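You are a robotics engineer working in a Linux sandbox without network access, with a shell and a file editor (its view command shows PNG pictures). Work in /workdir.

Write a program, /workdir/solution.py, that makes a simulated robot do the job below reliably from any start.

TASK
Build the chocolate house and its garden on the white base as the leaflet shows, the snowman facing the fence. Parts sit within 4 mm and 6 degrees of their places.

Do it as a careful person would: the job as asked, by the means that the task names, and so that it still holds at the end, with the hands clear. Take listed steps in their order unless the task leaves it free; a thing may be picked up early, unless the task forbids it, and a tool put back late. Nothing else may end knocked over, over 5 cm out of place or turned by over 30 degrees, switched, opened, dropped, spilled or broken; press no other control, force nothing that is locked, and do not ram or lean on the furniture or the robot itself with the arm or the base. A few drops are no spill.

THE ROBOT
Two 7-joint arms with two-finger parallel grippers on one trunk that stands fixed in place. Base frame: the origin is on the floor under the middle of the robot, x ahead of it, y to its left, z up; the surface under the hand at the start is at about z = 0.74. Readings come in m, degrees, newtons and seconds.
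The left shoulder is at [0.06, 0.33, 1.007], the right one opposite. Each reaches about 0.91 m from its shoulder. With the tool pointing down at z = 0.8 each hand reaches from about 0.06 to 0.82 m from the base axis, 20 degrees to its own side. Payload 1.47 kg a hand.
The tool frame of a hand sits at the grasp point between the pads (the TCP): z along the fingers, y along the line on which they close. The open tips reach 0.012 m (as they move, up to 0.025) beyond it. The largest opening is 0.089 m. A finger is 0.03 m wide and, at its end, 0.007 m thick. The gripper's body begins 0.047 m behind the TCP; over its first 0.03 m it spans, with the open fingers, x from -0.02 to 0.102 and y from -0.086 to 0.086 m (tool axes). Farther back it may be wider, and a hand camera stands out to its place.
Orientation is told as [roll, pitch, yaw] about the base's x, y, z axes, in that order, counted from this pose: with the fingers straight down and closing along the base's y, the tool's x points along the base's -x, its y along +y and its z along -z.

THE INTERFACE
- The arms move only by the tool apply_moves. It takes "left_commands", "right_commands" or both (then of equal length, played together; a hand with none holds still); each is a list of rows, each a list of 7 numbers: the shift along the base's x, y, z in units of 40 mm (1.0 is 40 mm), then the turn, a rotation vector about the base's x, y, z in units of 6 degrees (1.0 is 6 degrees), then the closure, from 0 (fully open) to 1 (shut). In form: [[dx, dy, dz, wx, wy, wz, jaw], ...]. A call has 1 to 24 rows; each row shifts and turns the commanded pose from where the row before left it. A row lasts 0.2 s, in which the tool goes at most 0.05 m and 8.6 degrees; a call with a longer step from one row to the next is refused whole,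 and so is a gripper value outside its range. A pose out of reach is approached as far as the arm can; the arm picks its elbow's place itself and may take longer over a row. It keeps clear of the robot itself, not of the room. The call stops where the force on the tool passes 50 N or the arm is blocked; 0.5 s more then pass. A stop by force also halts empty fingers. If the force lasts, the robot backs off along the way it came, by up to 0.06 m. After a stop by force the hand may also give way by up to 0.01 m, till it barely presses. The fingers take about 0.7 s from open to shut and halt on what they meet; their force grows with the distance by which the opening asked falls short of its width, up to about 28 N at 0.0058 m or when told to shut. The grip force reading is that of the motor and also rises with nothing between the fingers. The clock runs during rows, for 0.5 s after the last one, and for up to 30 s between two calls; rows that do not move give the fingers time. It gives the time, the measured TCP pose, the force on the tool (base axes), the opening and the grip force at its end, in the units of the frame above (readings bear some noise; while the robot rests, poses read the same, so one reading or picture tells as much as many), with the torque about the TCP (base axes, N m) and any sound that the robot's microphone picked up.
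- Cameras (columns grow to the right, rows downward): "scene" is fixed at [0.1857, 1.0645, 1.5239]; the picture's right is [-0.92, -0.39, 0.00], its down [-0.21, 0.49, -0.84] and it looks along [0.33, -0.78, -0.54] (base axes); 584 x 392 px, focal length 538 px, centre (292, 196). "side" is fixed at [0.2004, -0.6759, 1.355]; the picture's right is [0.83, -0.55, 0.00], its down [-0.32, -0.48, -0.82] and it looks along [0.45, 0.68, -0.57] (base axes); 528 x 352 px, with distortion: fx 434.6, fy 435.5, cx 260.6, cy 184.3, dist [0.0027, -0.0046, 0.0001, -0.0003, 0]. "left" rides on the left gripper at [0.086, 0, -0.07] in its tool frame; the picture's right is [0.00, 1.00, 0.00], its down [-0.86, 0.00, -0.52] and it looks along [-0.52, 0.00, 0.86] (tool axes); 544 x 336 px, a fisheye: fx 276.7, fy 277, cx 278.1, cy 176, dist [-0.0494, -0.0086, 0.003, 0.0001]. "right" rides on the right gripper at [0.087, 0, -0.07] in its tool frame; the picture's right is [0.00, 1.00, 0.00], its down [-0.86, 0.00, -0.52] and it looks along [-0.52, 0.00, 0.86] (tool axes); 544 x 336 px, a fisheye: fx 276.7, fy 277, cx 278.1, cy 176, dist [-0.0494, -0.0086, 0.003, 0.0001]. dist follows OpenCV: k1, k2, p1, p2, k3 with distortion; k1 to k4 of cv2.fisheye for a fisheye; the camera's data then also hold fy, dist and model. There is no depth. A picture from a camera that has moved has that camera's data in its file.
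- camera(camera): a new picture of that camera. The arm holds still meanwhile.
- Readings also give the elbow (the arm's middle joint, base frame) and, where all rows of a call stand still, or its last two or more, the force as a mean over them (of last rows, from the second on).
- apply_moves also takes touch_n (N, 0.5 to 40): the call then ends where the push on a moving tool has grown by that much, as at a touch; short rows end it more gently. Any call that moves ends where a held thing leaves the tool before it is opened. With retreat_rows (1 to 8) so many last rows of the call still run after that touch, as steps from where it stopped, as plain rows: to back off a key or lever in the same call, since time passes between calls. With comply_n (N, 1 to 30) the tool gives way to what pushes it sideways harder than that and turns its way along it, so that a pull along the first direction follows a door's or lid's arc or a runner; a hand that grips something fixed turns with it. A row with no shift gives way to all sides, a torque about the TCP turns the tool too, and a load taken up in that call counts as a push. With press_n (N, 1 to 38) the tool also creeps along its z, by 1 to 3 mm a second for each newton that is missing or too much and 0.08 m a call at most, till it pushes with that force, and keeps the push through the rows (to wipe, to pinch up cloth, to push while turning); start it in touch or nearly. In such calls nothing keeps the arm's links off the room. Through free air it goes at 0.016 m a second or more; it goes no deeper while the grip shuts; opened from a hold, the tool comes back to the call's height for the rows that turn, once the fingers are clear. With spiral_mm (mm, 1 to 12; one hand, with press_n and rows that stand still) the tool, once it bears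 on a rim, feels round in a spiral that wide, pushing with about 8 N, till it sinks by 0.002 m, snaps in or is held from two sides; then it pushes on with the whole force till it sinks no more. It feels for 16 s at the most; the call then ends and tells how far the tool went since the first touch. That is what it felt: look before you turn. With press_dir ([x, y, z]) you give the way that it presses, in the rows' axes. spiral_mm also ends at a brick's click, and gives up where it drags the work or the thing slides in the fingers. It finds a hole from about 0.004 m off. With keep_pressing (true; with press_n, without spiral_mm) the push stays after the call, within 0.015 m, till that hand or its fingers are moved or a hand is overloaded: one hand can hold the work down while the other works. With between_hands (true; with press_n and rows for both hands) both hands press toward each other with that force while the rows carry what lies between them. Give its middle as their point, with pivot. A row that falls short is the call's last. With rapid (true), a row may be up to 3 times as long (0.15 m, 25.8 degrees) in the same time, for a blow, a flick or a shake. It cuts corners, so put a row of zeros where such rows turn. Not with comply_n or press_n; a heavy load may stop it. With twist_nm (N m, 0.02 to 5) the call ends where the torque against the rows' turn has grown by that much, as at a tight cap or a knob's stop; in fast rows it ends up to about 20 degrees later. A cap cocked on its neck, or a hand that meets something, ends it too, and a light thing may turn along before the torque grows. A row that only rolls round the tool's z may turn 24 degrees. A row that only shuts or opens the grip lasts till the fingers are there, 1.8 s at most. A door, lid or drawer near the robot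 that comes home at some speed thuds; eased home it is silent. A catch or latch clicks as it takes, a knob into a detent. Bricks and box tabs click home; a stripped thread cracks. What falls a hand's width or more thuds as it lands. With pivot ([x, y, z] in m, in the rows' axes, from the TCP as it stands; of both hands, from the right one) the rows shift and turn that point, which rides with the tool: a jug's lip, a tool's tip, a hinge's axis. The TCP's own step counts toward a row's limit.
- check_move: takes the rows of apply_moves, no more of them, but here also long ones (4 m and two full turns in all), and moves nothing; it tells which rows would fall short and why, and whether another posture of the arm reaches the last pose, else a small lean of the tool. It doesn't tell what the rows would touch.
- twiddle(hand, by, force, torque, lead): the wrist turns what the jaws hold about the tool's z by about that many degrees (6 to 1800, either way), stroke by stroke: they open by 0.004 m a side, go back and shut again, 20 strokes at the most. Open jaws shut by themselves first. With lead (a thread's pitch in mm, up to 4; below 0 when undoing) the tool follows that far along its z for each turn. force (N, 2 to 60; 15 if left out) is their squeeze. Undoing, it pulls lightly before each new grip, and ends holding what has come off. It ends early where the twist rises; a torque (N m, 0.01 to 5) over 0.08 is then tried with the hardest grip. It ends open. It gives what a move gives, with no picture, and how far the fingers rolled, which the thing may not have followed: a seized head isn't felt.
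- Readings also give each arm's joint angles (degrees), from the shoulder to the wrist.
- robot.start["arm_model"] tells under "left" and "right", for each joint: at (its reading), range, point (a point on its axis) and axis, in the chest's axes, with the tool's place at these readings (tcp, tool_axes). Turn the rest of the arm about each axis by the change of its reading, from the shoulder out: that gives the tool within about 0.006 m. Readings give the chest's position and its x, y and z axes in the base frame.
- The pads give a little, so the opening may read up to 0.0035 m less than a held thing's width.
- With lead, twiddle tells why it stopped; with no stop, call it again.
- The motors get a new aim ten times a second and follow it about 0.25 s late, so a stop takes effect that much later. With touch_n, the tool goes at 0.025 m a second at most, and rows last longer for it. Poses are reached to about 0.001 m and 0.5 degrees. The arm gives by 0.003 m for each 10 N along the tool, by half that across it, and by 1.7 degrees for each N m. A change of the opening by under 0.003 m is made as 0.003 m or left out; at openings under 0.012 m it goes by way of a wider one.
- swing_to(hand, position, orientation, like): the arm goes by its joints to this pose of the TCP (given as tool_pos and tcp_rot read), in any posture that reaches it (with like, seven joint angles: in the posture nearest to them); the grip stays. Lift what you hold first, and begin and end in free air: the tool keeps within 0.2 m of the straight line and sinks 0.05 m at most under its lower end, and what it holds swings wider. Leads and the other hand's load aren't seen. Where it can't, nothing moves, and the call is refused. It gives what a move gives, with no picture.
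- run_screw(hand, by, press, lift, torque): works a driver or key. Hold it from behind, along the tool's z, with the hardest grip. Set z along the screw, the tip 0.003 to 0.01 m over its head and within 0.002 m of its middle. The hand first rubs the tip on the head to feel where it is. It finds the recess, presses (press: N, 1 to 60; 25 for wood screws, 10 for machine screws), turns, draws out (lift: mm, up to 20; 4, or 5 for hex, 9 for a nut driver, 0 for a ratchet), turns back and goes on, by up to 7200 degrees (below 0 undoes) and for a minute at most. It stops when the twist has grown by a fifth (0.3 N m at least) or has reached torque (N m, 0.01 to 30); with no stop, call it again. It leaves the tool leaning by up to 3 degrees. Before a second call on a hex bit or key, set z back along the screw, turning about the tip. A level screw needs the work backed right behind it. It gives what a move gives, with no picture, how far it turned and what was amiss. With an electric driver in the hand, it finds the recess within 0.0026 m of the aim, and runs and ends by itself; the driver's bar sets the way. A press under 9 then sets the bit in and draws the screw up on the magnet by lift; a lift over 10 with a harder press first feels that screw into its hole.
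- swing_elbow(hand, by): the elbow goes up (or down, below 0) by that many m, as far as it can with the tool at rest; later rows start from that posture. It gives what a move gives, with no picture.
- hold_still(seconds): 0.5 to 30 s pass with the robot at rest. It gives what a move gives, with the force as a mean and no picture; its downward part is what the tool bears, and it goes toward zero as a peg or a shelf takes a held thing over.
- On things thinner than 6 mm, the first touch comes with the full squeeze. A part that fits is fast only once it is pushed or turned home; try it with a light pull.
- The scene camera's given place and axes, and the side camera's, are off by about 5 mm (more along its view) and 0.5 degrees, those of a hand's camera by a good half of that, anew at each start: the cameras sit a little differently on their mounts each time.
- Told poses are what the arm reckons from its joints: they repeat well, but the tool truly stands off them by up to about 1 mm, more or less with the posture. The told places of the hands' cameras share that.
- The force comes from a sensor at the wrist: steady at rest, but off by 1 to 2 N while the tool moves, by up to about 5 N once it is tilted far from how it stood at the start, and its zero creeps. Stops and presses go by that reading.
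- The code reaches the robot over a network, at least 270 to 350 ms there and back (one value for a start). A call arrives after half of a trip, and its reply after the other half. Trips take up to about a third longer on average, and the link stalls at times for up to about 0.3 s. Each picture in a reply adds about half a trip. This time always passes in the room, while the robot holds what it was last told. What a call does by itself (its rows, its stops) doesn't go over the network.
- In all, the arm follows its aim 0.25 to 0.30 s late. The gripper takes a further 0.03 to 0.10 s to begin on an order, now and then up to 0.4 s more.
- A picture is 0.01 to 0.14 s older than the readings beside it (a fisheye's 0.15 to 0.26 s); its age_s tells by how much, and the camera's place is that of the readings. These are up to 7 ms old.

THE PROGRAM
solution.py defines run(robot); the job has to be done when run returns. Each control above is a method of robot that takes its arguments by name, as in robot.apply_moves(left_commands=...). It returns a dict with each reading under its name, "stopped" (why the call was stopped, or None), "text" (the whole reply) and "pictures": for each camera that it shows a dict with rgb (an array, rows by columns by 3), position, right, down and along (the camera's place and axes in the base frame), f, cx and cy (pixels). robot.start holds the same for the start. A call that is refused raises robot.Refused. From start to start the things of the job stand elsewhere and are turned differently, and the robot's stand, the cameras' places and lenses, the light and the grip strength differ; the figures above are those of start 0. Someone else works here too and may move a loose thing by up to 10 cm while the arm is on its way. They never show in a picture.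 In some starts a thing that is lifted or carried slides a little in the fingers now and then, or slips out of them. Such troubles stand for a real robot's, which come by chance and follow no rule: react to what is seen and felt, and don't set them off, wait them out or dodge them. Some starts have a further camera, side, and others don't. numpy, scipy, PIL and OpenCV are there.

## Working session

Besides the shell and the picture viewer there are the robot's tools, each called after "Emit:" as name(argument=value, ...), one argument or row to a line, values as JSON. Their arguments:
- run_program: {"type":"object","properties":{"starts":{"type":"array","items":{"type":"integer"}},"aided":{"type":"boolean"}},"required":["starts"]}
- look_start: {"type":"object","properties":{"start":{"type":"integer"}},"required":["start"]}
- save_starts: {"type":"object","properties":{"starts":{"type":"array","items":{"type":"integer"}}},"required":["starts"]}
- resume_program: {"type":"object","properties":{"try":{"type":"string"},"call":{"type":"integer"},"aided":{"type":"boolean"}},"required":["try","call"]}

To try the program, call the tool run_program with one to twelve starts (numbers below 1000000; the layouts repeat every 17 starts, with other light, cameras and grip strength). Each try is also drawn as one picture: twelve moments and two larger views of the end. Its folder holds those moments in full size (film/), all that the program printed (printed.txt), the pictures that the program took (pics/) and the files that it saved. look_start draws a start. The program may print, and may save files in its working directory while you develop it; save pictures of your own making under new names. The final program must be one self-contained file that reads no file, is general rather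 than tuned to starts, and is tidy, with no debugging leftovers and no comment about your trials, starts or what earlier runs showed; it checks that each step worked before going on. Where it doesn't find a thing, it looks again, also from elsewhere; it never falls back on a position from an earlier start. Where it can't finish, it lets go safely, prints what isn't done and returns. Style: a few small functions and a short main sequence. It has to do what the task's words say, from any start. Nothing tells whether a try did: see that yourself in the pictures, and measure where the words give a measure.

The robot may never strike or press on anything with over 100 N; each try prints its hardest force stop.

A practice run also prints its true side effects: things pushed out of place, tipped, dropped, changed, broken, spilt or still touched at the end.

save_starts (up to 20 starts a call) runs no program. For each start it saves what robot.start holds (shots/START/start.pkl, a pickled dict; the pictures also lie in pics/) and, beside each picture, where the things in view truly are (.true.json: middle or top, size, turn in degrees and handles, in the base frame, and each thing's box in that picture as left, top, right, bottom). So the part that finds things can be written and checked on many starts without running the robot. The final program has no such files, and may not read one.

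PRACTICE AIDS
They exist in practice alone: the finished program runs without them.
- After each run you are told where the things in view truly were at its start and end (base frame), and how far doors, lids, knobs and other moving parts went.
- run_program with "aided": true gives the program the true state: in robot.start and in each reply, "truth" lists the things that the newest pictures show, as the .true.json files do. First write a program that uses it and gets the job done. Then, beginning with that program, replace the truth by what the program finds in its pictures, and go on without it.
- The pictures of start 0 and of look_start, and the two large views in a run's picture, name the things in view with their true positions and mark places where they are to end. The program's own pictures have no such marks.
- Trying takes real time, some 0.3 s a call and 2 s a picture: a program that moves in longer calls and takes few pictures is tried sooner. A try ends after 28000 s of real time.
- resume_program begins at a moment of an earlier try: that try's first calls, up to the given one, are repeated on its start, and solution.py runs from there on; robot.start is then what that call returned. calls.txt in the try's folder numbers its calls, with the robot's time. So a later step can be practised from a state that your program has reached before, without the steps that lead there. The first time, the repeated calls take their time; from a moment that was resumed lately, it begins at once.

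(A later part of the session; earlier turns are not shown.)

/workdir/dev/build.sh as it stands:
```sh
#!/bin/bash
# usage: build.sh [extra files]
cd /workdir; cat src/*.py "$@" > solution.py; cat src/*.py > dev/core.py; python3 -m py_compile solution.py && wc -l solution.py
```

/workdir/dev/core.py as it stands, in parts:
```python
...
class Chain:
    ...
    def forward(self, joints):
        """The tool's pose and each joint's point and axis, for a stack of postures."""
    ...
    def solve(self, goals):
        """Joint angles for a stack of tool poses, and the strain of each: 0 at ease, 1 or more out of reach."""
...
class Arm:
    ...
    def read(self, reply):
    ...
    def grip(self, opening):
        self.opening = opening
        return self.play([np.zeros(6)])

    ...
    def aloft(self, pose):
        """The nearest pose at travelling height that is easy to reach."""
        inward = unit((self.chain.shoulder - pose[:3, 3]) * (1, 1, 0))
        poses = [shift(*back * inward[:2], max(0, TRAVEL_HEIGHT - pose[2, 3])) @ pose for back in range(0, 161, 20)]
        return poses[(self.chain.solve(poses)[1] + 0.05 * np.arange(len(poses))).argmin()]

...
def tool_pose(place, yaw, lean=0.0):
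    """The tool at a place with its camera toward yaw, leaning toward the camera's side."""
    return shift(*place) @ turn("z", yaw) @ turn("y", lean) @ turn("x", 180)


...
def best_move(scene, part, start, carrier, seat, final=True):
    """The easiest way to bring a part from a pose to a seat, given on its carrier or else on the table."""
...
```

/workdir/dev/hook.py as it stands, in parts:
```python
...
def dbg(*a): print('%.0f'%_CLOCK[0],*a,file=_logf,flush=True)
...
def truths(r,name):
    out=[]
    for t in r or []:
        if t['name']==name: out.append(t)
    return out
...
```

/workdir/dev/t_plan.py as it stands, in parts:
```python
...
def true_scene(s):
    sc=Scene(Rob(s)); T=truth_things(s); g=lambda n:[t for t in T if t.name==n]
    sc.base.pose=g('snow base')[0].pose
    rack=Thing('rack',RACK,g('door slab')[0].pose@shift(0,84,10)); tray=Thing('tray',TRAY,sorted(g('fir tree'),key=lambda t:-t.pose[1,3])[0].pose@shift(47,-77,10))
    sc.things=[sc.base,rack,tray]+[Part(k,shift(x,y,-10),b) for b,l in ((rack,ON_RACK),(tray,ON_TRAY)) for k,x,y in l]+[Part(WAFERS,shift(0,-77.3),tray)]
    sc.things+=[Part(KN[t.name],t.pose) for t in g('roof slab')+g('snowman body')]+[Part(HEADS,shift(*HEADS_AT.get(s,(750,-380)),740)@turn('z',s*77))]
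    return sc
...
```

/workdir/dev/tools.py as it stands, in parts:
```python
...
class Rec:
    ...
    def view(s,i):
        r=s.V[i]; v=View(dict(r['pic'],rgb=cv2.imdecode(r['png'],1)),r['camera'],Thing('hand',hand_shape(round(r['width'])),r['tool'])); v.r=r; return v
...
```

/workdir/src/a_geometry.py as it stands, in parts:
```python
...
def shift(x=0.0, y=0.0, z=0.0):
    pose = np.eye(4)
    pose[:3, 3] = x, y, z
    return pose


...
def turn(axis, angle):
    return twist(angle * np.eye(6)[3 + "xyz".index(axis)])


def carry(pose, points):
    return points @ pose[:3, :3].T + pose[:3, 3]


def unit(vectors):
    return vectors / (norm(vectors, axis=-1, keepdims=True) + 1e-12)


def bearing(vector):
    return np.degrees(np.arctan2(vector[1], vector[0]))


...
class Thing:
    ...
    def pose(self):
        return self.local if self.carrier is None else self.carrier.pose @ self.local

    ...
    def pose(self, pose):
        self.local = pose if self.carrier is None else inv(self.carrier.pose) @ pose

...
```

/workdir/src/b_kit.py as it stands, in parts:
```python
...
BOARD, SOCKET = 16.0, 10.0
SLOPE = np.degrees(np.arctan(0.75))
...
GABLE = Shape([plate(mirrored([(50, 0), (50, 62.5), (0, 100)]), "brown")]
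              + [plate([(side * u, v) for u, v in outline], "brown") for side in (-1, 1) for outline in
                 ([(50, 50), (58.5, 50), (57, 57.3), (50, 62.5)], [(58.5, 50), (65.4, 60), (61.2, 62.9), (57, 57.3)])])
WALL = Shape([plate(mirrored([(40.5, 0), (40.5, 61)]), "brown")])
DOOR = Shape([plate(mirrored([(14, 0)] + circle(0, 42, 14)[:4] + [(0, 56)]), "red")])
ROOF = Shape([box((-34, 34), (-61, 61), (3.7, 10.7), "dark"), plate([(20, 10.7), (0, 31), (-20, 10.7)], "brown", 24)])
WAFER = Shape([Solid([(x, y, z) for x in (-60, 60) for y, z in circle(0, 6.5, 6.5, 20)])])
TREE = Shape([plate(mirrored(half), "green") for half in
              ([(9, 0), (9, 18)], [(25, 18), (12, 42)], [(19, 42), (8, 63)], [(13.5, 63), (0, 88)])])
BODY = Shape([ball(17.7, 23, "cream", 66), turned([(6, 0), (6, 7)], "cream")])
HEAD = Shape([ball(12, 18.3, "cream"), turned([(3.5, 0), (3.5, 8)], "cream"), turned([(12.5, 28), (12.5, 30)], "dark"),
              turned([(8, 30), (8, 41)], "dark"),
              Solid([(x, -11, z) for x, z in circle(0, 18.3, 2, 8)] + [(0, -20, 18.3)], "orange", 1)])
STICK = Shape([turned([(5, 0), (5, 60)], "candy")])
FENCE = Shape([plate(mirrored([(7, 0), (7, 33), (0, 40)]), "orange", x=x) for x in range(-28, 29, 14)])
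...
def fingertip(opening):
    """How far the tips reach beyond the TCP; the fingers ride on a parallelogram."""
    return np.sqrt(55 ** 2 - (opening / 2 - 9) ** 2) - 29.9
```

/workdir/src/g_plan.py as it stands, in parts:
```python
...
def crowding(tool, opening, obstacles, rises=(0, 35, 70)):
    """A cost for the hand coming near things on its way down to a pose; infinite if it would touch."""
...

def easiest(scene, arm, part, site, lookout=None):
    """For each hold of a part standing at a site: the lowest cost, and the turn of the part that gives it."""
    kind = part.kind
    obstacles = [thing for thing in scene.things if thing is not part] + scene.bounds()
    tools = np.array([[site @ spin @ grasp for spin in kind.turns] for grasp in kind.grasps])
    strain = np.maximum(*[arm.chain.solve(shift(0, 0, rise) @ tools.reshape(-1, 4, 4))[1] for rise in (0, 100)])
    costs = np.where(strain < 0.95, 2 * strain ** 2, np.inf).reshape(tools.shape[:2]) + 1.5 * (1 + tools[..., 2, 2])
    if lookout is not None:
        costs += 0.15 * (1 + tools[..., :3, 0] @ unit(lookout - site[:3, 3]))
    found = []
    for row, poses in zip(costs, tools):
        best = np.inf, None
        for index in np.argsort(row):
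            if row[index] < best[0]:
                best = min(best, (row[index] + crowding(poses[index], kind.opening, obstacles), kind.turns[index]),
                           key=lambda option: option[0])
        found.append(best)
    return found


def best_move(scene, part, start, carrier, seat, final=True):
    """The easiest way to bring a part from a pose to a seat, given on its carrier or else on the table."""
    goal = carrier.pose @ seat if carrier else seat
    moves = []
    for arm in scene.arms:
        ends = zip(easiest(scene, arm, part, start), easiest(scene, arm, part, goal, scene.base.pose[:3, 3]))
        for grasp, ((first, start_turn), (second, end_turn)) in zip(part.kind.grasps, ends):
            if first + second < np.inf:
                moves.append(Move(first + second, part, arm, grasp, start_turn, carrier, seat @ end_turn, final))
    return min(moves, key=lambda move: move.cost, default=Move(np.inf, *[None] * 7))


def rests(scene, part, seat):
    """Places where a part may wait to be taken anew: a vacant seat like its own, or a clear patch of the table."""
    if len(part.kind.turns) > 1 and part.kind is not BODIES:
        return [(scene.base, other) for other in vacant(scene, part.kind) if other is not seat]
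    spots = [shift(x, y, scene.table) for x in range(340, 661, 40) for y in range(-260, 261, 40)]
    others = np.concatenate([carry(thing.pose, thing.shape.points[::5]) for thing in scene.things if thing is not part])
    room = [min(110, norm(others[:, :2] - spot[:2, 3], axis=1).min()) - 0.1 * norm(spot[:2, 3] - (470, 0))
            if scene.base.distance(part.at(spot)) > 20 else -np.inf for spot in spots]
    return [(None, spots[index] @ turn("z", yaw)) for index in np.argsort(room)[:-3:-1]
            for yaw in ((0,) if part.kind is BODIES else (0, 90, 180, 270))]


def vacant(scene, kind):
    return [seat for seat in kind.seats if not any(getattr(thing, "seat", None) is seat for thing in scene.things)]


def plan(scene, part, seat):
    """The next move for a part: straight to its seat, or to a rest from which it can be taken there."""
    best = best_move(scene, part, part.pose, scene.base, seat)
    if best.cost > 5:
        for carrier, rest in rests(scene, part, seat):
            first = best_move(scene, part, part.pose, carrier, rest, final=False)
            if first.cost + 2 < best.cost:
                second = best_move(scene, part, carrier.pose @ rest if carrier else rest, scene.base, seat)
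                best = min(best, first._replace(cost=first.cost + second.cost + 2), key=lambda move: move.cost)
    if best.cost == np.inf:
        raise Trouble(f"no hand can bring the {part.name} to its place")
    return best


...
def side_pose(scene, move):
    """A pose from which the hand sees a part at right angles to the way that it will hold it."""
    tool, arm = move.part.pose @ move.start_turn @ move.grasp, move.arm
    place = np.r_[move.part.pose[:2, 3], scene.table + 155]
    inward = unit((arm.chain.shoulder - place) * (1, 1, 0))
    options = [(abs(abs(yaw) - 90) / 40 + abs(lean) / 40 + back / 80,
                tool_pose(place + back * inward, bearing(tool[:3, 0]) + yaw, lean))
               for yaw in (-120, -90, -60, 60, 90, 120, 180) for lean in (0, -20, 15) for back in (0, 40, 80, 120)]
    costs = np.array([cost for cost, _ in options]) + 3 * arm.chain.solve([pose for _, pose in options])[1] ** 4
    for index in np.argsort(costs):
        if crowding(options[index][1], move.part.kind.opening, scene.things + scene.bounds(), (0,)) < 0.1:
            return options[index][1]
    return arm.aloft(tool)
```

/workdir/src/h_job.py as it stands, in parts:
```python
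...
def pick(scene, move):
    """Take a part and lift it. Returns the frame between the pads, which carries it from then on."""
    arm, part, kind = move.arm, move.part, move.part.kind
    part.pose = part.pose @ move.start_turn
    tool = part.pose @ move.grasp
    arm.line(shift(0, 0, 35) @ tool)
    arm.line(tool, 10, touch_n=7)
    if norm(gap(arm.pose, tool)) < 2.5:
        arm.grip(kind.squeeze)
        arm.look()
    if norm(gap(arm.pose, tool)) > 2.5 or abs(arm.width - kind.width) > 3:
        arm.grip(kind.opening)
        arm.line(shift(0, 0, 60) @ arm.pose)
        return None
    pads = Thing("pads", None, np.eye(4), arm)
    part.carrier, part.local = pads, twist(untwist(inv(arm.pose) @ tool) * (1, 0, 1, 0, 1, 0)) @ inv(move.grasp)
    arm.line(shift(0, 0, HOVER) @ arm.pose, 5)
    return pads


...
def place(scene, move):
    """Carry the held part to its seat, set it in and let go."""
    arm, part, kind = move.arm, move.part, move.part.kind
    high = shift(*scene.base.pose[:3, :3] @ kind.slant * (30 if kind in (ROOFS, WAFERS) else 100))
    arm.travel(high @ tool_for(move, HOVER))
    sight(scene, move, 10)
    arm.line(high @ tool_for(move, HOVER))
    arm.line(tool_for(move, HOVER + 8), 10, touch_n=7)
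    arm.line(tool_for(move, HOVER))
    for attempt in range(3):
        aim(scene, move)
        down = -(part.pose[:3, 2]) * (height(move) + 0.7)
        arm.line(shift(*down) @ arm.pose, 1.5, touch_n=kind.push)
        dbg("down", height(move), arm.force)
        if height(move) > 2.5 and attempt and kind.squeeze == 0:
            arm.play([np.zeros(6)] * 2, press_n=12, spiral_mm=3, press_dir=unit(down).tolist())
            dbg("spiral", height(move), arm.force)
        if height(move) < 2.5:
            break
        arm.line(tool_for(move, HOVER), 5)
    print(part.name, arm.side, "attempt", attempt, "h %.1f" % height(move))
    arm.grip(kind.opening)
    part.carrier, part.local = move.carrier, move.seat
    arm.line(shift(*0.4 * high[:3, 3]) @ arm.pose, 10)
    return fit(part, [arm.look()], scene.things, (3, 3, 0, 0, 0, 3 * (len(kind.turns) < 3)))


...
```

```bash
cd /workdir; cat > src/e_parts.py <<'E'


# ---------------------------------------------------------------- the parts, their seats and how they are held

class Kind:
    """A kind of part.

    width: its width between the pads. squeeze: the opening asked for to hold it, 0 unless it is soft.
    holds: for each way to hold it, the fingertips' place on the part, and the yaw and lean of the hand.
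    turns: the turns about its own z axis that leave it the same.
    slant: how far it comes in sideways for each mm down. face: finds which way it faces.
    rests: further slots in which it may wait for the other hand; None if it waits on the table."""

    def __init__(self, name, shape, seats, width, holds, squeeze=0.0, turns=(0, 180), slant=(0, 0), face=None, rests=()):
        self.name, self.shape, self.seats, self.rests = name, shape, seats, rests
        self.width, self.squeeze, self.opening, self.release = width, squeeze, width + 14, width + 7
        self.grasps = [tool_pose(*hold) @ shift(0, 0, -fingertip(width)) for hold in holds]
        self.turns = [turn("z", angle) for angle in turns]
        self.slant, self.face = np.r_[slant, 1.0], face


def sine(angle):
    return np.sin(np.radians(angle))


def around(height, reach=15, leans=(0, 12, -12, 24, -24)):
    """Holds with the fingertips reaching so far beyond a point on the part's axis."""
    return [((-reach * sine(lean), 0, height - reach * sine(90 + lean)), 0, lean) for lean in leans]


def sockets(*places, yaw=0):
    return [shift(x, y, -SOCKET) @ turn("z", yaw) for x, y in places]


ANY_TURN = range(0, 360, 15)
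RIDGE = shift(0, 22, 100 - SOCKET)

FENCES = Kind("fence", FENCE, sockets((-80, -74), (80, -74)), 7, around(35, 8, (0, 10, -10, 20, -20)))
GABLES = Kind("gable", GABLE, sockets((0, 68.5), (0, -24.5)), 7, around(80))
WALLS = Kind("side wall", WALL, sockets((-46.5, 22), (46.5, 22), yaw=90), 7, around(54, leans=(0, 10, -10)))
DOORS = Kind("door", DOOR, sockets((0, -34.5)), 28,
             [((0, 4.3 - 15 * sine(90 + lean), 25 - 15 * sine(lean)), -90, lean) for lean in (10, 15, 20)],
             slant=(0, -0.2), rests=FENCES.seats)
ROOFS = Kind("roof", ROOF, [RIDGE @ turn("z", yaw) @ turn("y", SLOPE) @ shift(36.3, 0, -3.7) for yaw in (0, 180)], 24,
             [((-16 * sine(lean), 0, 12.7 + 15.5 * abs(sine(lean))), yaw, lean * sine(90 + yaw))
              for yaw in (0, 180) for lean in (-36, -24, -12, 0, 12, 24)], turns=(0,), face=face_roof, rests=None)
WAFERS = Kind("wafer", WAFER, [RIDGE @ shift(0, 0, 3.5) @ turn("z", 90)], 12,
              [((0, 0, 2.5 + 15.5 * abs(sine(lean))), 0, lean) for lean in (0, 7, -7, 14, -14)], squeeze=10.5)
TREES = Kind("tree", TREE, sockets((-101, 45), (101, 45)), 7, around(64), rests=FENCES.seats)
BODIES = Kind("snowman's body", BODY, [shift(97, -25, -6.5)], 34, around(23, 8), squeeze=31.5, turns=ANY_TURN, rests=None)
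HEADS = Kind("snowman's head", HEAD, [shift(97, -25, 26)], 15,
             [((0, 0, 31.5 + 10 * abs(sine(lean))), yaw, lean) for yaw in range(0, 360, 15) for lean in (0, 12, -12, 22, -22)],
             squeeze=13, turns=(0,), face=face_head, rests=None)
STICKS = Kind("candy stick", STICK, sockets((-26, -74), (26, -74)), 10, around(52), turns=ANY_TURN)

LEAFLET = [GABLES, WALLS, DOORS, ROOFS, WAFERS, TREES, BODIES, HEADS, STICKS, FENCES]
ON_RACK = [(DOORS, 0, -84), (WALLS, 0, -42), (WALLS, 0, 0), (GABLES, 0, 42), (GABLES, 0, 84)]
ON_TRAY = [(TREES, -47, 77), (TREES, 47, 77), (FENCES, -47, 33), (FENCES, 47, 33), (STICKS, -72, -19), (STICKS, -26, -19)]


class Part(Thing):
    def __init__(self, kind, pose, carrier=None):
        super().__init__(kind.name, kind.shape, pose, carrier)
        self.kind, self.seat = kind, None
E
python3 - <<'E'
p='/workdir/src/g_plan.py'; s=open(p).read()
s=s.replace('''    if lookout is not None:
        costs += 0.15 * (1 + tools[..., :3, 0] @ unit(lookout - site[:3, 3]))
''','''    costs += np.array([[0.6 * abs(grasp[2, 0])] for grasp in kind.grasps])
    if placing:
        costs += 0.15 * (1 + tools[..., :3, 0] @ unit(scene.base.pose[:3, 3] - site[:3, 3]))
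    opening = kind.release if placing else kind.opening
''').replace("lookout=None","placing").replace("crowding(poses[index], kind.opening, obstacles)","crowding(poses[index], opening, obstacles)")
s=s.replace("easiest(scene, arm, part, start), easiest(scene, arm, part, goal, scene.base.pose[:3, 3]))","easiest(scene, arm, part, start, False), easiest(scene, arm, part, goal, True))")
s=s.replace('''    if len(part.kind.turns) > 1 and part.kind is not BODIES:
        return [(scene.base, other) for other in vacant(scene, part.kind) if other is not seat]
''','''    if part.kind.rests is not None:
        return [(scene.base, other) for other in [*vacant(scene, part.kind), *part.kind.rests] if other is not seat]
''')
s=s.replace("if best.cost > 5:","if best.cost > 4:")
s=s.replace('''    costs = np.array([cost for cost, _ in options]) + 3 * arm.chain.solve([pose for _, pose in options])[1] ** 4
''','''    costs = np.array([cost for cost, _ in options]) + 3 * arm.chain.solve([pose for _, pose in options])[1] ** 4
    if move.part.kind is HEADS:
        costs += [3 * max(0.0, 0.3 + pose[:3, 0] @ move.part.pose[:3, 1]) for _, pose in options]
''')
open(p,'w').write(s)
p='/workdir/src/h_job.py'; s=open(p).read()
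s=s.replace("touch_n=kind.push","touch_n=4 if kind.squeeze else 8").replace('''    arm.grip(kind.opening)
    part.carrier, part.local = move.carrier''','''    arm.grip(kind.release)
    part.carrier, part.local = move.carrier''')
open(p,'w').write(s)
E
dev/build.sh dev/hook.py; (python3 dev/t_plan.py 0 1 2 3 4 5 6 7 8 > /tmp/a.txt 2>&1 & python3 dev/t_plan.py 9 10 11 12 13 14 15 16 > /tmp/b.txt 2>&1; wait); cat /tmp/a.txt /tmp/b.txt | sed 's/|tickR 0.[0-3]\/0//g; s/|wallL 0.[0-4]\/0//g; s/ableL 0.[0-4]\/0|//g'
```

```text
1138 solution.py
0 doorL 1.7/10|roofL 1.8/-24|roofR 1.7/-24|aferL 1.7/-7|treeL 2.5/24|treeR 0.3/12|bodyR 0.7/12|headR 0.1/0|tickR 0.3/12|enceR 1.2/-10|enceR 1.0/0 46s
1 doorL 0.9/10|roofR 1.8/12|roofL 2.4/-12|aferR 1.7/-7|treeR 0.3/0|treeR 0.0/0|bodyL 0.2/0|headR 0.2/0|enceR 1.0/0|enceR 0.4/0 33s
2 doorL 1.7/10|roofL 1.0/12|roofR 1.6/-24|aferL 1.5/0|treeL 0.3/12|treeR 0.1/0|bodyR 0.7/12|headR 0.0/0|tickL 0.0/0|enceR 1.0/0|enceL 0.8/20 57s
3 ableL 0.7/0|ableL 1.9/0|wallL 0.5/0|doorL 0.9/10|roofR 2.4/-24|roofL 0.8/0|aferL 1.5/0|treeR 1.2/-12|treeR 0.0/0|bodyR 0.6/0|headR 0.4/12|enceR 1.0/0|enceR 0.3/0 45s
4 ableL 1.0/0|ableL 2.3/12|doorL 0.9/10|*roofR 4.1/24|roofR 0.9/-24|*roofL 3.6/-24|roofR 0.4/0|aferR 1.9/0|treeR 0.0/0|treeR 0.0/0|bodyR 0.2/0|headR 0.4/-12|tickL 0.4/12|enceR 1.3/-10|enceR 1.0/0 55s
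5 ableL 0.6/12|wallL 0.6/-10|doorL 0.9/10|roofR 0.9/-12|roofL 0.9/0|aferR 1.7/0|treeR 0.3/-12|treeR 0.0/0|bodyL 0.3/0|headR 0.0/0|enceR 1.0/0|enceR 0.4/0 48s
6 doorL 0.9/10|roofL 2.1/12|roofL 2.6/-24|aferR 1.8/-7|treeR 0.3/0|treeR 0.3/0|bodyR 0.2/0|headR 0.4/-12|enceR 1.0/0|enceR 0.6/0 40s
7 wallL 0.4/-10|doorL 1.0/10|roofL 0.8/0|roofR 1.7/-24|aferR 1.7/0|treeR 0.1/0|treeR 0.0/0|bodyL 0.2/0|headR 0.5/12|enceR 1.0/0|enceR 0.5/0 31s
8 doorL 0.9/10|roofL 3.0/0|roofR 1.7/12|aferR 1.6/0|treeR 0.8/-12|treeR 0.7/-12|bodyR 0.6/0|headR 0.3/-12|enceR 1.0/0|enceR 0.3/0 36s
9 doorL 1.8/10|roofL 1.5/0|roofL 2.0/-24|aferR 1.7/0|treeR 0.4/0|treeR 0.0/0|bodyR 0.6/0|headR 1.0/-22|enceR 1.0/0|enceR 0.3/0 43s
10 wallL 1.0/0|doorL 2.7/10|roofL 0.4/0|roofL 0.9/-12|aferR 1.7/0|treeR 0.1/0|treeR 0.0/0|bodyL 0.9/0|headR 0.6/12|enceR 1.0/0|enceR 0.6/0 29s
11 ableL 1.1/24|wallL 0.5/-10|doorL 1.0/10|roofL 1.8/-24|roofR 1.7/-24|aferR 1.9/-14|treeR 2.2/-24|treeR 0.2/0|bodyR 0.5/12|headR 0.9/22|enceR 1.0/0|enceR 0.3/0 42s
12 ableL 0.6/0|doorL 0.9/10|roofR 1.7/0|roofR 1.6/-24|aferL 1.7/-7|treeR 0.0/0|treeR 0.0/0|bodyR 0.2/0|headR 0.0/0|tickL 0.0/0|enceL 1.0/10|enceR 0.6/0 44s
13 ableL 0.5/0|doorL 1.4/10|roofR 2.4/-24|roofL 1.2/-12|aferL 2.1/-14|*treeR 2.9/12|treeL 0.0/0|treeR 0.6/12|bodyL 0.2/0|headR 0.6/12|enceR 1.0/0|enceR 0.9/-10 45s
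14 ableL 0.7/12|doorL 1.3/10|roofL 1.8/12|roofR 1.5/-12|aferR 1.9/-14|treeR 1.8/-24|treeR 0.0/0|bodyR 0.2/0|headR 0.6/12|enceR 1.0/0|enceR 0.3/0 46s
15 doorL 1.8/10|roofR 1.8/-24|roofL 0.5/0|aferR 1.5/0|treeR 1.1/0|treeR 0.9/0|bodyR 0.8/12|headR 0.7/-22|tickL 0.6/12|enceL 1.2/20|enceR 1.0/0 24s
16 doorL 1.5/10|roofL 1.2/0|roofR 0.9/-12|aferR 1.6/0|treeR 0.0/0|treeR 0.0/0|bodyL 0.5/0|headL 0.1/0|enceR 1.0/0|enceR 0.5/0 41s
```

```bash
cd /workdir; cat >> dev/hook.py <<'E'
_TN={'gable':'gable wall','side wall':'side wall','door':'door slab','tree':'fir tree','fence':'fence panel','roof':'roof slab','candy stick':'candy stick',"snowman's body":'snowman body','wafer':'wafer roll'}
def _tr(part,view):
    ts=truths(view.truth,_TN.get(part.name))
    if not ts: return None
    c=(part.shape.points.min(0)+part.shape.points.max(0))/2; w=carry(part.pose,c)
    t=min(ts,key=lambda t:norm(np.array(t['centre'])*1e3-w))
    return ((np.array(t['centre'])*1e3-w)@part.pose[:3,:3]).round(1),'tilt',t['tilt'],'dyaw %.1f'%((t['yaw']-bearing(part.pose[:3,0])+90)%180-90)
if 'check_hold' in globals():
    _ch=check_hold
    def check_hold(scene,part,view):
        dbg('  truth-held',part.name,_tr(part,view),'w',part.carrier.carrier.width); return _ch(scene,part,view)
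E
dev/build.sh dev/hook.py
```

```text
1149 solution.py
```

Emit:
run_program(
  starts=[0],
  aided=true,
)

```text
start 0: the program ran to its end; ended at 481 s after 230 calls; force stops 0; side effects: house roof is still touched; picture: runs/011_start0/film.png
truly, at the start (base frame, m): snow base middle [0.586, 0.114, 0.748], turned -95.0 degrees; gable wall middle [0.588, 0.344, 0.796], turned -91.0 degrees; gable wall middle [0.546, 0.345, 0.796], turned -91.0 degrees; side wall middle [0.504, 0.345, 0.776], turned -91.0 degrees; side wall middle [0.462, 0.346, 0.776], turned -91.0 degrees; door slab middle [0.42, 0.346, 0.774], turned -91.0 degrees; fir tree middle [0.686, -0.099, 0.79], turned -90.0 degrees; fir tree middle [0.687, -0.193, 0.79], turned -90.0 degrees; fence panel middle [0.642, -0.1, 0.766], turned -90.0 degrees; fence panel middle [0.643, -0.194, 0.766], turned -90.0 degrees; roof slab middle [0.767, -0.052, 0.755], turned 180.0 degrees; candy stick middle [0.59, -0.075, 0.776], turned -90.0 degrees; roof slab middle [0.763, 0.105, 0.755], turned -161.0 degrees; candy stick middle [0.59, -0.121, 0.776], turned -90.0 degrees; wafer roll middle [0.532, -0.147, 0.762], turned 0.0 degrees; snowman body middle [0.758, -0.299, 0.759], turned 118.0 degrees
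truly, at the end (base frame, m): snow base middle [0.586, 0.114, 0.748], turned -95.0 degrees; gable wall middle [0.654, 0.108, 0.796], turned -95.0 degrees; gable wall middle [0.561, 0.116, 0.796], turned -96.0 degrees; side wall middle [0.612, 0.157, 0.776], turned -5.0 degrees; side wall middle [0.604, 0.065, 0.776], turned -5.0 degrees; door slab middle [0.551, 0.117, 0.774], turned 85.0 degrees; fir tree middle [0.686, -0.099, 0.79], turned -90.0 degrees; fir tree middle [0.687, -0.193, 0.79], turned -90.0 degrees; fence panel middle [0.642, -0.1, 0.766], turned -90.0 degrees; fence panel middle [0.643, -0.194, 0.766], turned -90.0 degrees; roof slab middle [0.767, -0.052, 0.755], turned 180.0 degrees; candy stick middle [0.59, -0.075, 0.776], turned -90.0 degrees; roof slab middle [0.706, 0.124, 0.972], turned -162.0 degrees; candy stick middle [0.59, -0.121, 0.776], turned -90.0 degrees; wafer roll middle [0.532, -0.147, 0.762], turned 0.0 degrees; snowman body middle [0.758, -0.299, 0.759], turned 118.0 degrees
gable left attempt 0 h 0.7
gable left attempt 0 h 1.2
side wall left attempt 0 h -0.3
side wall left attempt 0 h -0.4
door left attempt 0 h -0.4
experiment') or _run)(R)
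         ~~~~~~~~~~~~~~~~~~~~~~~~~~~~~~~~~~~~~^^^
  File "solution.py", line 1088, in run
    build(scene, kind)
    ~~~~~^^^^^^^^^^^^^
  File "solution.py", line 1076, in build
    place(scene, move)
    ~~~~~^^^^^^^^^^^^^
  File "solution.py", line 1046, in place
    arm.travel(high @ tool_for(move, HOVER))
    ~~~~~~~~~~^^^^^^^^^^^^^^^^^^^^^^^^^^^^^^
  File "solution.py", line 623, in travel
    self.swing(self.aloft(goal))
    ~~~~~~~~~~^^^^^^^^^^^^^^^^^^
  File "solution.py", line 617, in swing
    raise Trouble(f"the {self.side} arm can't swing there: {refusal}") from None
<run_path>.Trouble: the left arm can't swing there: it found no way there; nothing moved

calls 229 pics 61 sim 480 real 706
```

```bash
cd /workdir; cut -c1-190 runs/011_start0/log.txt | grep -v "fit#" ; tail -3 runs/011_start0/calls.txt | cut -c1-400
```

```text
173 move gable left cost 0.41 [  0.     0.    89.82 180.     0.     0.  ] True
189   truth-held gable (array([-0. , -1. , -1.6]), 'tilt', 0, 'dyaw 0.1') w 6.8
198   truth-held gable (array([-0.1, -0.1, -1.3]), 'tilt', 0, 'dyaw 0.1') w 6.8
198 aim [-0.92 -0.28 -0.16 -0.07  0.17 -0.42]
201   truth-held gable (array([-0.4, -0.4, -1.8]), 'tilt', 0, 'dyaw -0.4') w 6.8
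201 aim [ 0.03 -0.52  0.42 -0.15 -0.08  0.11]
204   truth-held gable (array([-0.6, -0.9, -1.9]), 'tilt', 0, 'dyaw -0.4') w 6.8
204 aim [ 1.   -0.08 -0.69 -0.19 -0.08  0.07]
210 down 0.6901375477355032 [-0.5 -0.6  1.6]
230 move gable left cost 0.15 [  0.     0.    89.82 180.     0.     0.  ] True
247   truth-held gable (array([ 1. ,  0.9, -2.1]), 'tilt', 0, 'dyaw -0.4') w 6.8
256   truth-held gable (array([ 1.1,  0.5, -1.8]), 'tilt', 0, 'dyaw -0.4') w 6.8
256 aim [-0.29 -0.1   0.12  0.11 -0.11  0.09]
259   truth-held gable (array([ 0.4,  0.4, -1.7]), 'tilt', 0, 'dyaw 0.2') w 6.8
259 aim [ 0.24 -0.02  0.49 -0.04 -0.07 -0.27]
262   truth-held gable (array([ 0.3,  1.1, -2.7]), 'tilt', 0, 'dyaw 0.4') w 6.8
262 aim [ 0.07 -0.35 -0.6  -0.12 -0.01 -0.09]
268 down 1.2069369381274555 [-0.7 -0.9  2.4]
288 move side wall left cost 0.13 [  0.     0.    63.82 180.     0.     0.  ] True
304   truth-held side wall (array([ 0.1,  0.2, -1.5]), 'tilt', 0, 'dyaw 0.4') w 6.8
314   truth-held side wall (array([ 0.4,  0.1, -1.8]), 'tilt', 0, 'dyaw 0.5') w 6.8
314 aim [0.56 0.26 0.11 0.02 0.11 0.04]
316   truth-held side wall (array([ 0.8, -0.2, -1.7]), 'tilt', 0, 'dyaw 0.5') w 6.8
316 aim [-0.23 -0.25  0.15  0.02  0.11  0.05]
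319   truth-held side wall (array([ 0.9,  0.7, -1.1]), 'tilt', 0, 'dyaw 0.5') w 6.8
319 aim [-0.09 -0.61 -0.39  0.01  0.08  0.03]
325 down -0.3073207395840427 [-0.5 -0.3  0.6]
345 move side wall left cost 0.19 [  0.     0.    63.82 180.     0.     0.  ] True
362   truth-held side wall (array([ 1. ,  0. , -1.2]), 'tilt', 0, 'dyaw 0.2') w 6.8
371   truth-held side wall (array([ 0.5, -0.3, -0.9]), 'tilt', 0, 'dyaw 0.2') w 6.8
371 aim [ 0.12  0.39  0.15  0.23  0.05 -0.29]
374   truth-held side wall (array([ 0.6, -0.6, -1.2]), 'tilt', 0, 'dyaw 0.3') w 6.8
374 aim [ 0.55 -0.11 -0.08 -0.18 -0.18 -0.17]
377   truth-held side wall (array([ 0.1, -0.1, -0.8]), 'tilt', 0, 'dyaw -0.3') w 6.8
377 aim [-0.4  -0.37  0.2  -0.21  0.32  0.19]
383 down -0.39247534551179797 [-0.7 -0.4  2. ]
403 move door left cost 1.58 [   0.    -14.79   46.89 -122.05  122.05   10.68] True
421   truth-held door (array([ 0.2,  0.9, -0.5]), 'tilt', 0, 'dyaw 0.4') w 27.7
430   truth-held door (array([ 0.9,  1.1, -0.3]), 'tilt', 0, 'dyaw 0.3') w 27.7
430 aim [ 0.41  1.61  3.33  5.09  0.04 -0.15]
433   truth-held door (array([ 0.4, -0.5,  2.8]), 'tilt', 5, 'dyaw 0.8') w 27.7
433 aim [-0.24 -2.41 -3.34 -4.35  0.11  0.26]
436   truth-held door (array([ 0.2, -1.3, -0.7]), 'tilt', 1, 'dyaw 0.2') w 27.7
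436 aim [-0.27 -0.82  0.33 -0.13 -0.07 -0.27]
442 down -0.41744008564546675 [ 2.8 -1.3  0.8]
468 move roof left cost 1.86 [   3.67   -0.     41.86   -0.   -156.     -0.  ] True
227 475.5 s camera
228 477.6 s apply_moves
229 480.2 s apply_moves
```

View /workdir/runs/011_start0/film.png

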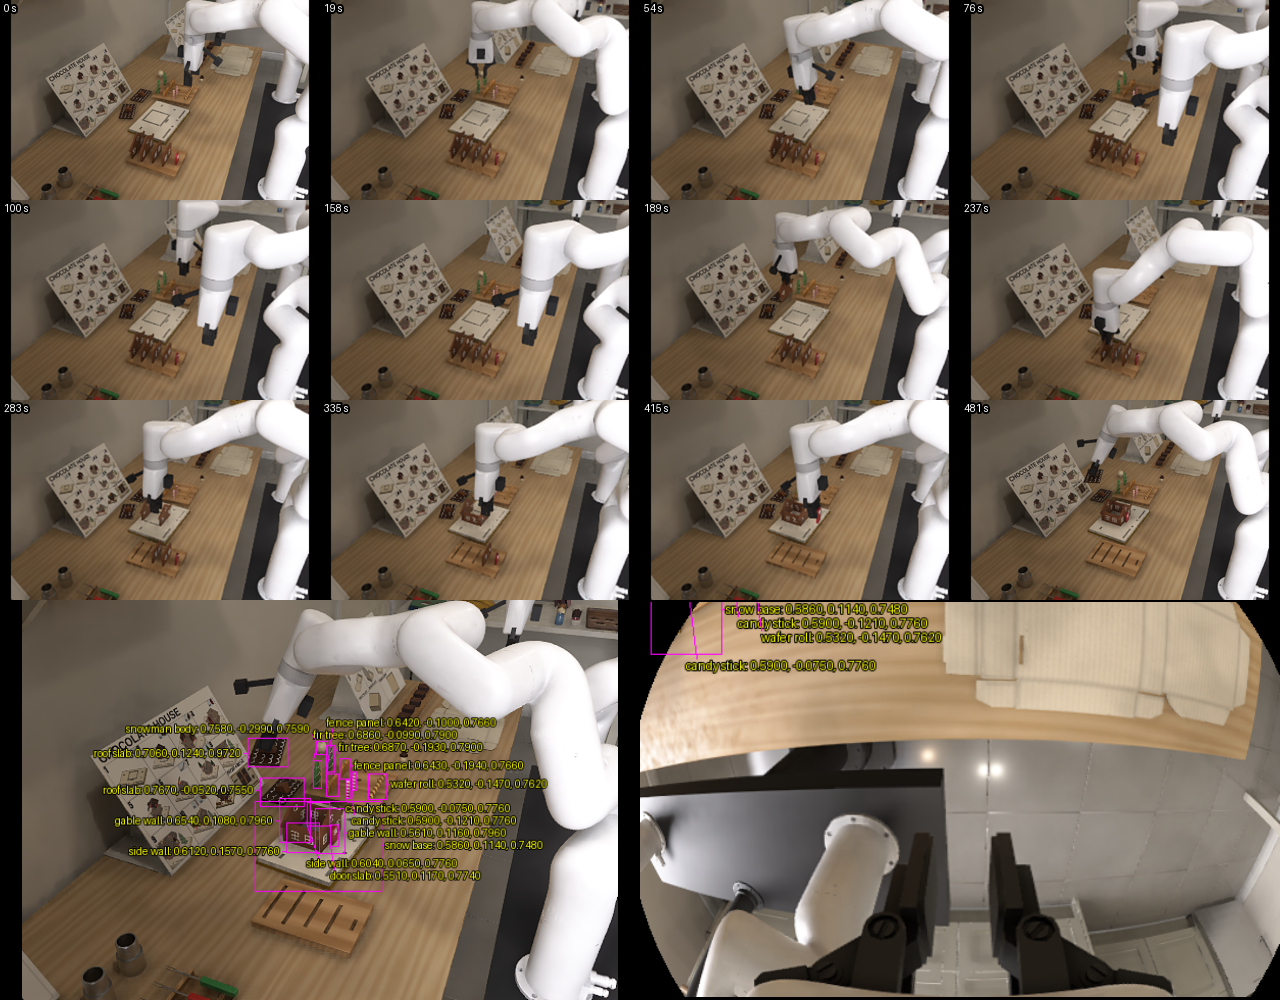

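```bash
cd /workdir; cat > /tmp/s.py <<'E'
import sys; sys.path.insert(0,'/workdir/dev')
from t_plan import *
sc=true_scene(0); L=sc.arms[0]; print(L.chain.limits.T)
part=[t for t in sc.things if t.name=='roof' and t.pose[1,3]>50][0]
for seat in ROOFS.seats:
    m=best_move(sc,part,part.pose,sc.base,seat)
    if m.arm is L:
        a=part.pose@m.grasp; b=sc.base.pose@shift(0,0,40)@m.seat@m.grasp
        for p in (a,L.aloft(a),L.aloft(b),b): print(p[:3,3],p[:3,2],L.chain.solve([p]))
        q0,q1=L.chain.solve([L.aloft(a),L.aloft(b)])[0]
        P=L.chain.forward(np.linspace(q0,q1,9))[0]; print(np.c_[P[:,:3,3],P[:,:3,2]])
E
python3 /tmp/s.py; cut -c1-120 runs/011_start0/log.txt | grep "fit#" | awk 'NR>26' | sed 's/  */ /g' | head -75; head -40 runs/011_start0/calls.txt | awk '{printf "%s:%s ",$2,substr($4,1,2)}'
```

```text
[[-175. -116. -175.   -3. -175.  -95. -175.]
 [ 175.  118.  175.  181.  175.  178.  175.]]
[761.23 104.39 780.39] [ 0.2   0.07 -0.98] (array([[19.77, 61.42,  0.  , 56.32, -9.36, 53.22, 43.77]]), array([0.66]))
[ 666.03  135.01 1000.  ] [ 0.2   0.07 -0.98] (array([[20.35, 24.92,  0.  , 81.26, -8.39, 64.72, 42.31]]), array([0.]))
[ 513.8   104.26 1000.  ] [ 0.07  0.75 -0.66] (array([[ 44.22,  28.57,   0.  ,  80.62, -36.89, 103.5 , 131.17]]), array([0.]))
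[603.34  59.73 892.45] [ 0.07  0.75 -0.66] (array([[ 41.82,  59.72,   0.  ,  46.31, -38.56, 104.6 , 127.32]]), array([0.84]))
[[ 666.03  135.01 1000.      0.2     0.07   -0.98]
 [ 643.31  124.65  989.21    0.14    0.15   -0.98]
 [ 621.3   117.3   981.44    0.1     0.24   -0.97]
 [ 600.31  112.41  976.79    0.07    0.33   -0.94]
 [ 580.55  109.38  975.32    0.05    0.42   -0.91]
 [ 562.11  107.62  977.      0.04    0.51   -0.86]
 [ 544.95  106.54  981.78    0.04    0.6    -0.8 ]
 [ 528.93  105.58  989.51    0.05    0.68   -0.73]
 [ 513.8   104.26 1000.      0.07    0.75   -0.66]]
[759.53 103.81 781.86] [ 0.38  0.13 -0.91] (array([[ 20.89,  54.14,   0.  ,  73.02, -25.8 ,  36.82,  58.49]]), array([0.23]))
[ 702.44  122.26 1000.  ] [ 0.38  0.13 -0.91] (array([[ 22.28,  26.4 ,   0.  ,  82.96, -19.44,  53.75,  50.49]]), array([0.]))
[ 612.7   166.74 1000.  ] [-0.08 -0.87 -0.49] (array([[  -4.38,   24.43,    0.  ,   94.7 ,   60.14,   83.54, -119.85]]), array([0.]))
[612.7  166.74 892.55] [-0.08 -0.87 -0.49] (array([[  -3.63,   33.22,    0.  ,   98.08,   62.35,   77.13, -130.37]]), array([0.]))
[[ 702.44  122.26 1000.      0.38    0.13   -0.91]
 [ 683.91  145.05  975.56    0.24    0.06   -0.97]
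 [ 663.78  159.87  956.83    0.12   -0.04   -0.99]
 [ 644.34  167.55  944.89    0.01   -0.17   -0.99]
 [ 627.65  169.59  940.51   -0.08   -0.32   -0.95]
 [ 615.38  168.    944.07   -0.13   -0.47   -0.87]
 [ 608.63  165.25  955.52   -0.14   -0.62   -0.77]
 [ 607.84  163.96  974.43   -0.12   -0.76   -0.64]
 [ 612.7   166.74 1000.     -0.08   -0.87   -0.49]]
108 fit#26 base 1 v [14] share 0.99 [ 2.18 2.06 -6.68 0. 0. -0.07]
108 fit#27 base 1 v [14] share 0.99 [-0.02 -0.06 -0.12 -0.26 0.21 0.11]
125 fit#28 rack 5 v [2, 6, 4] share 0.63 [-1.94 -0.52 0. 0. 0. -0.54]
125 fit#29 rack 5 v [2, 7, 14] share 0.50 [19.03 -8.38 0. 0. 0. 5.42]
125 fit#30 rack 5 v [4, 10, 17] share 0.22 [ 0.1 14.72 0. 0. 0. 1.5 ]
125 fit#31 rack 5 v [10, 17, 4] share 0.22 [ 12.83 11.71 0. 0. 0. -10.09]
125 fit#32 rack 5 v [10, 3, 17] share 0.12 [-10.12 -0.96 0. 0. 0. -1.04]
125 fit#33 rack 5 v [2, 8, 13] share 0.38 [-2.28 -2.08 0. 0. 0. -0.25]
125 fit#34 tray 6 v [11, 2, 14] share 0.52 [4.82 3.75 0. 0. 0. 1.54]
125 fit#35 tray 6 v [11, 14, 4] share 0.36 [-3.69 -2.32 0. 0. 0. -4. ]
125 fit#36 tray 6 v [11, 2, 14] share 0.33 [ 1.79 10.03 0. 0. 0. -3.78]
125 fit#37 tray 6 v [14, 13, 11] share 0.29 [ 1.14 -9.82 0. 0. 0. -7.5 ]
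125 fit#38 tray 6 v [11, 2, 14] share 0.29 [-5.08 -2.74 0. 0. 0. -9.15]
125 fit#39 tray 6 v [16, 14, 17] share 0.39 [3.45 2.25 0. 0. 0. 0.14]
125 fit#40 roof 1 v [3, 5, 12] share 0.76 [-0.85 3.1 0. 0. 0. 0.61]
125 fit#41 roof 1 v [4, 2, 12] share 0.75 [-1.8 3.15 0. 0. 0. -0.36]
125 fit#42 roof 1 v [3, 5, 12] share 0.76 [ 5.81 -1.15 0. 0. 0. -5.39]
125 fit#43 roof 1 v [4, 2, 12] share 0.75 [ 1.8 -3.15 0. 0. 0. -0.36]
125 fit#44 roof 1 v [16, 15, 17] share 0.38 [11.91 -1.23 0. 0. 0. 8.26]
125 fit#45 roof 1 v [16, 15, 17] share 0.35 [ -2.17 -14.34 0. 0. 0. 8.92]
125 fit#46 roof 1 v [8, 11, 4] share 0.29 [6.16 6.15 0. 0. 0. 4.9 ]
125 fit#47 roof 1 v [4, 8, 11] share 0.42 [-10.57 2.97 0. 0. 0. -7. ]
125 fit#48 roof 1 v [3, 10, 12] share 0.46 [-12.83 3.36 0. 0. 0. 0.84]
125 fit#49 roof 1 v [4, 2, 12] share 0.75 [-1.8 3.15 0. 0. 0. -0.36]
125 fit#50 roof 1 v [3, 10, 5] share 0.39 [14.2 -2.39 0. 0. 0. -5.54]
125 fit#51 roof 1 v [4, 2, 12] share 0.75 [ 1.8 -3.15 0. 0. 0. -0.36]
125 fit#52 roof 1 v [16, 15, 17] share 0.38 [11.91 -1.23 0. 0. 0. 8.26]
125 fit#53 roof 1 v [16, 15, 17] share 0.35 [ -2.17 -14.34 0. 0. 0. 8.92]
125 fit#54 roof 1 v [8, 11, 4] share 0.29 [6.16 6.15 0. 0. 0. 4.9 ]
125 fit#55 roof 1 v [4, 8, 11] share 0.42 [-10.57 2.97 0. 0. 0. -7. ]
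125 fit#56 snowman's body 1 v [16, 15, 17] share 0.82 [2.87 0.99 0. 0. 0. 0. ]
125 fit#57 snowman's body 1 v [5, 11, 3] share 0.20 [ -0.13 -10.84 0. 0. 0. 0. ]
125 fit#58 snowman's body 1 v [3, 6, 8] share 0.51 [13.65 0.59 0. 0. 0. 0. ]
125 fit#59 snowman's body 1 v [15, 16, 17] share 0.32 [-6.07 -5.83 0. 0. 0. 0. ]
125 fit#60 snowman's body 1 v [15, 16, 17] share 0.36 [10.03 17.91 0. 0. 0. 0. ]
125 fit#61 snowman's body 1 v [15, 6, 5] share 0.51 [-12.39 -10.42 0. 0. 0. 0. ]
125 fit#62 snowman's body 1 v [15, 6, 5] share 0.40 [ 9.95 -0.35 0. 0. 0. 0. ]
125 fit#63 snowman's body 1 v [15, 6, 5] share 0.37 [-1.81 -3.23 0. 0. 0. 0. ]
125 fit#64 snowman's head 1 v [4, 10, 17] share 0.26 [-3.69 11.6 0. 0. 0. 0. ]
125 fit#65 snowman's head 1 v [4, 10, 17] share 0.25 [-3.23 14.05 0. 0. 0. 0. ]
125 fit#66 snowman's head 1 v [15, 16, 17] share 0.70 [ 0.05 -5.73 0. 0. 0. 0. ]
125 fit#67 snowman's head 1 v [2, 13, 4] share 0.33 [4.64 1.07 0. 0. 0. 0. ]
165 fit#68 rack 5 v [18] share 0.80 [ 0.38 -0.92 0. 0. 0. -0.2 ]
165 fit#69 rack 5 v [18] share 0.80 [-0. -0.05 -0.09 0. 0. -0. ]
165 fit#70 gable 1 v [18] share 0.78 [ 0.01 0.02 0. 0. 0. -0.08]
173 fit#71 rack 5 v [19] share 0.85 [0.16 0.79 0. 0. 0. 0.01]
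173 fit#72 rack 5 v [19] share 0.85 [ 0.04 -0.04 -0.14 0. 0. -0.02]
173 fit#73 gable 1 v [19] share 0.71 [0.36 0.37 0. 0. 0. 0.15]
173 fit#74 rack 5 v [18, 19] share 0.72 [-0.02 -0.16 0. 0. 0. 0.06]
173 fit#75 rack 5 v [18, 19] share 0.75 [-0.09 0.07 0.74 0. 0. 0.06]
173 fit#76 gable 1 v [18, 19] share 0.74 [-0.05 -0.42 0. 0. 0. -0.48]
189 fit#77 pads 1 v [21] share 0.78 [-2.37 0. 2.82 -0. 4.51 0. ]
189 fit#78 pads 1 v [21] share 0.76 [ 0. 0.17 0. -0.02 -0. 0. ]
189 fit#79 base 1 v [21] share 1.00 [-0.4 -1.19 0. 0. 0. -0.29]
189 fit#80 base 1 v [21] share 1.00 [ 0.24 -0.32 -0.9 0. 0. 0.01]
198 fit#81 pads 1 v [22] share 0.67 [-2.34 0. 2.78 -0. 4.52 -0. ]
198 fit#82 pads 1 v [22] share 0.67 [ 0. 0.04 0. 0.05 0. -0.04]
198 fit#83 base 1 v [22] share 0.96 [ 0.42 -0.43 0. 0. 0. -0.06]
198 fit#84 base 1 v [22] share 1.00 [-0.27 0.41 0.59 0. 0. 0. ]
201 fit#85 pads 1 v [23] share 0.69 [-2.34 0. 2.79 0. 4.51 0. ]
201 fit#86 pads 1 v [23] share 0.65 [ 0. 0.03 0. 0.04 0. -0.03]
201 fit#87 base 1 v [23] share 1.00 [ 0.01 -0.07 0. 0. 0. 0. ]
201 fit#88 base 1 v [23] share 1.00 [-0.02 0.04 0.06 0. 0. 0. ]
204 fit#89 pads 1 v [24] share 0.67 [-2.34 -0. 2.8 0. 4.52 0. ]
204 fit#90 pads 1 v [24] share 0.70 [ 0. 0.02 0. 0.03 0. -0.02]
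204 fit#91 base 1 v [24] share 1.00 [-0.26 0.09 0. 0. 0. 0.04]
204 fit#92 base 1 v [24] share 1.00 [ 0. -0. -0.01 0. 0. 0. ]
213 fit#93 gable 1 v [25] share 0.84 [-0.44 -0.44 0. 0. 0. -0.07]
222 fit#94 rack 4 v [26] share 0.93 [-0.27 -0.3 0. 0. 0. -0.24]
222 fit#95 rack 4 v [26] share 0.93 [ 0.01 -0.27 -0.59 0. 0. 0.02]
222 fit#96 gable 1 v [26] share 0.84 [ 0.03 -0.07 0. 0. 0. -0.18]
230 fit#97 rack 4 v [27] share 0.92 [0.06 0.77 0. 0. 0. 0.53]
230 fit#98 rack 4 v [27] share 0.91 [ 0.13 0.08 0.46 0. 0. -0.07]
230 fit#99 gable 1 v [27] share 0.85 [-0.12 0.2 0. 0. 0. -0.17]
230 fit#100 rack 4 v [26, 27] share 0.84 [-0.14 -0.15 0. 0. 0. -0.01]
0.2:ca 0.8:ca 7.8:sw 9.4:ap 11.3:sw 13.2:ap 13.6:ca 16.2:ap 19.1:sw 21.0:ap 21.4:ca 24.1:ap 26.9:sw 28.8:ap 29.2:ca 31.9:ap 34.8:sw 36.7:ap 37.1:ca 39.6:ap 41.5:sw 43.4:ap 43.8:ca 46.4:ap 53.7:sw 55.2:ap 55.6:ca 60.4:sw 61.9:ap 62.2:ca 65.0:sw 67.3:ap 67.7:ca 70.4:sw 71.9:ap 76.4:sw 78.3:ap 78.7:ca 81.3:ap 84.2:sw 
```

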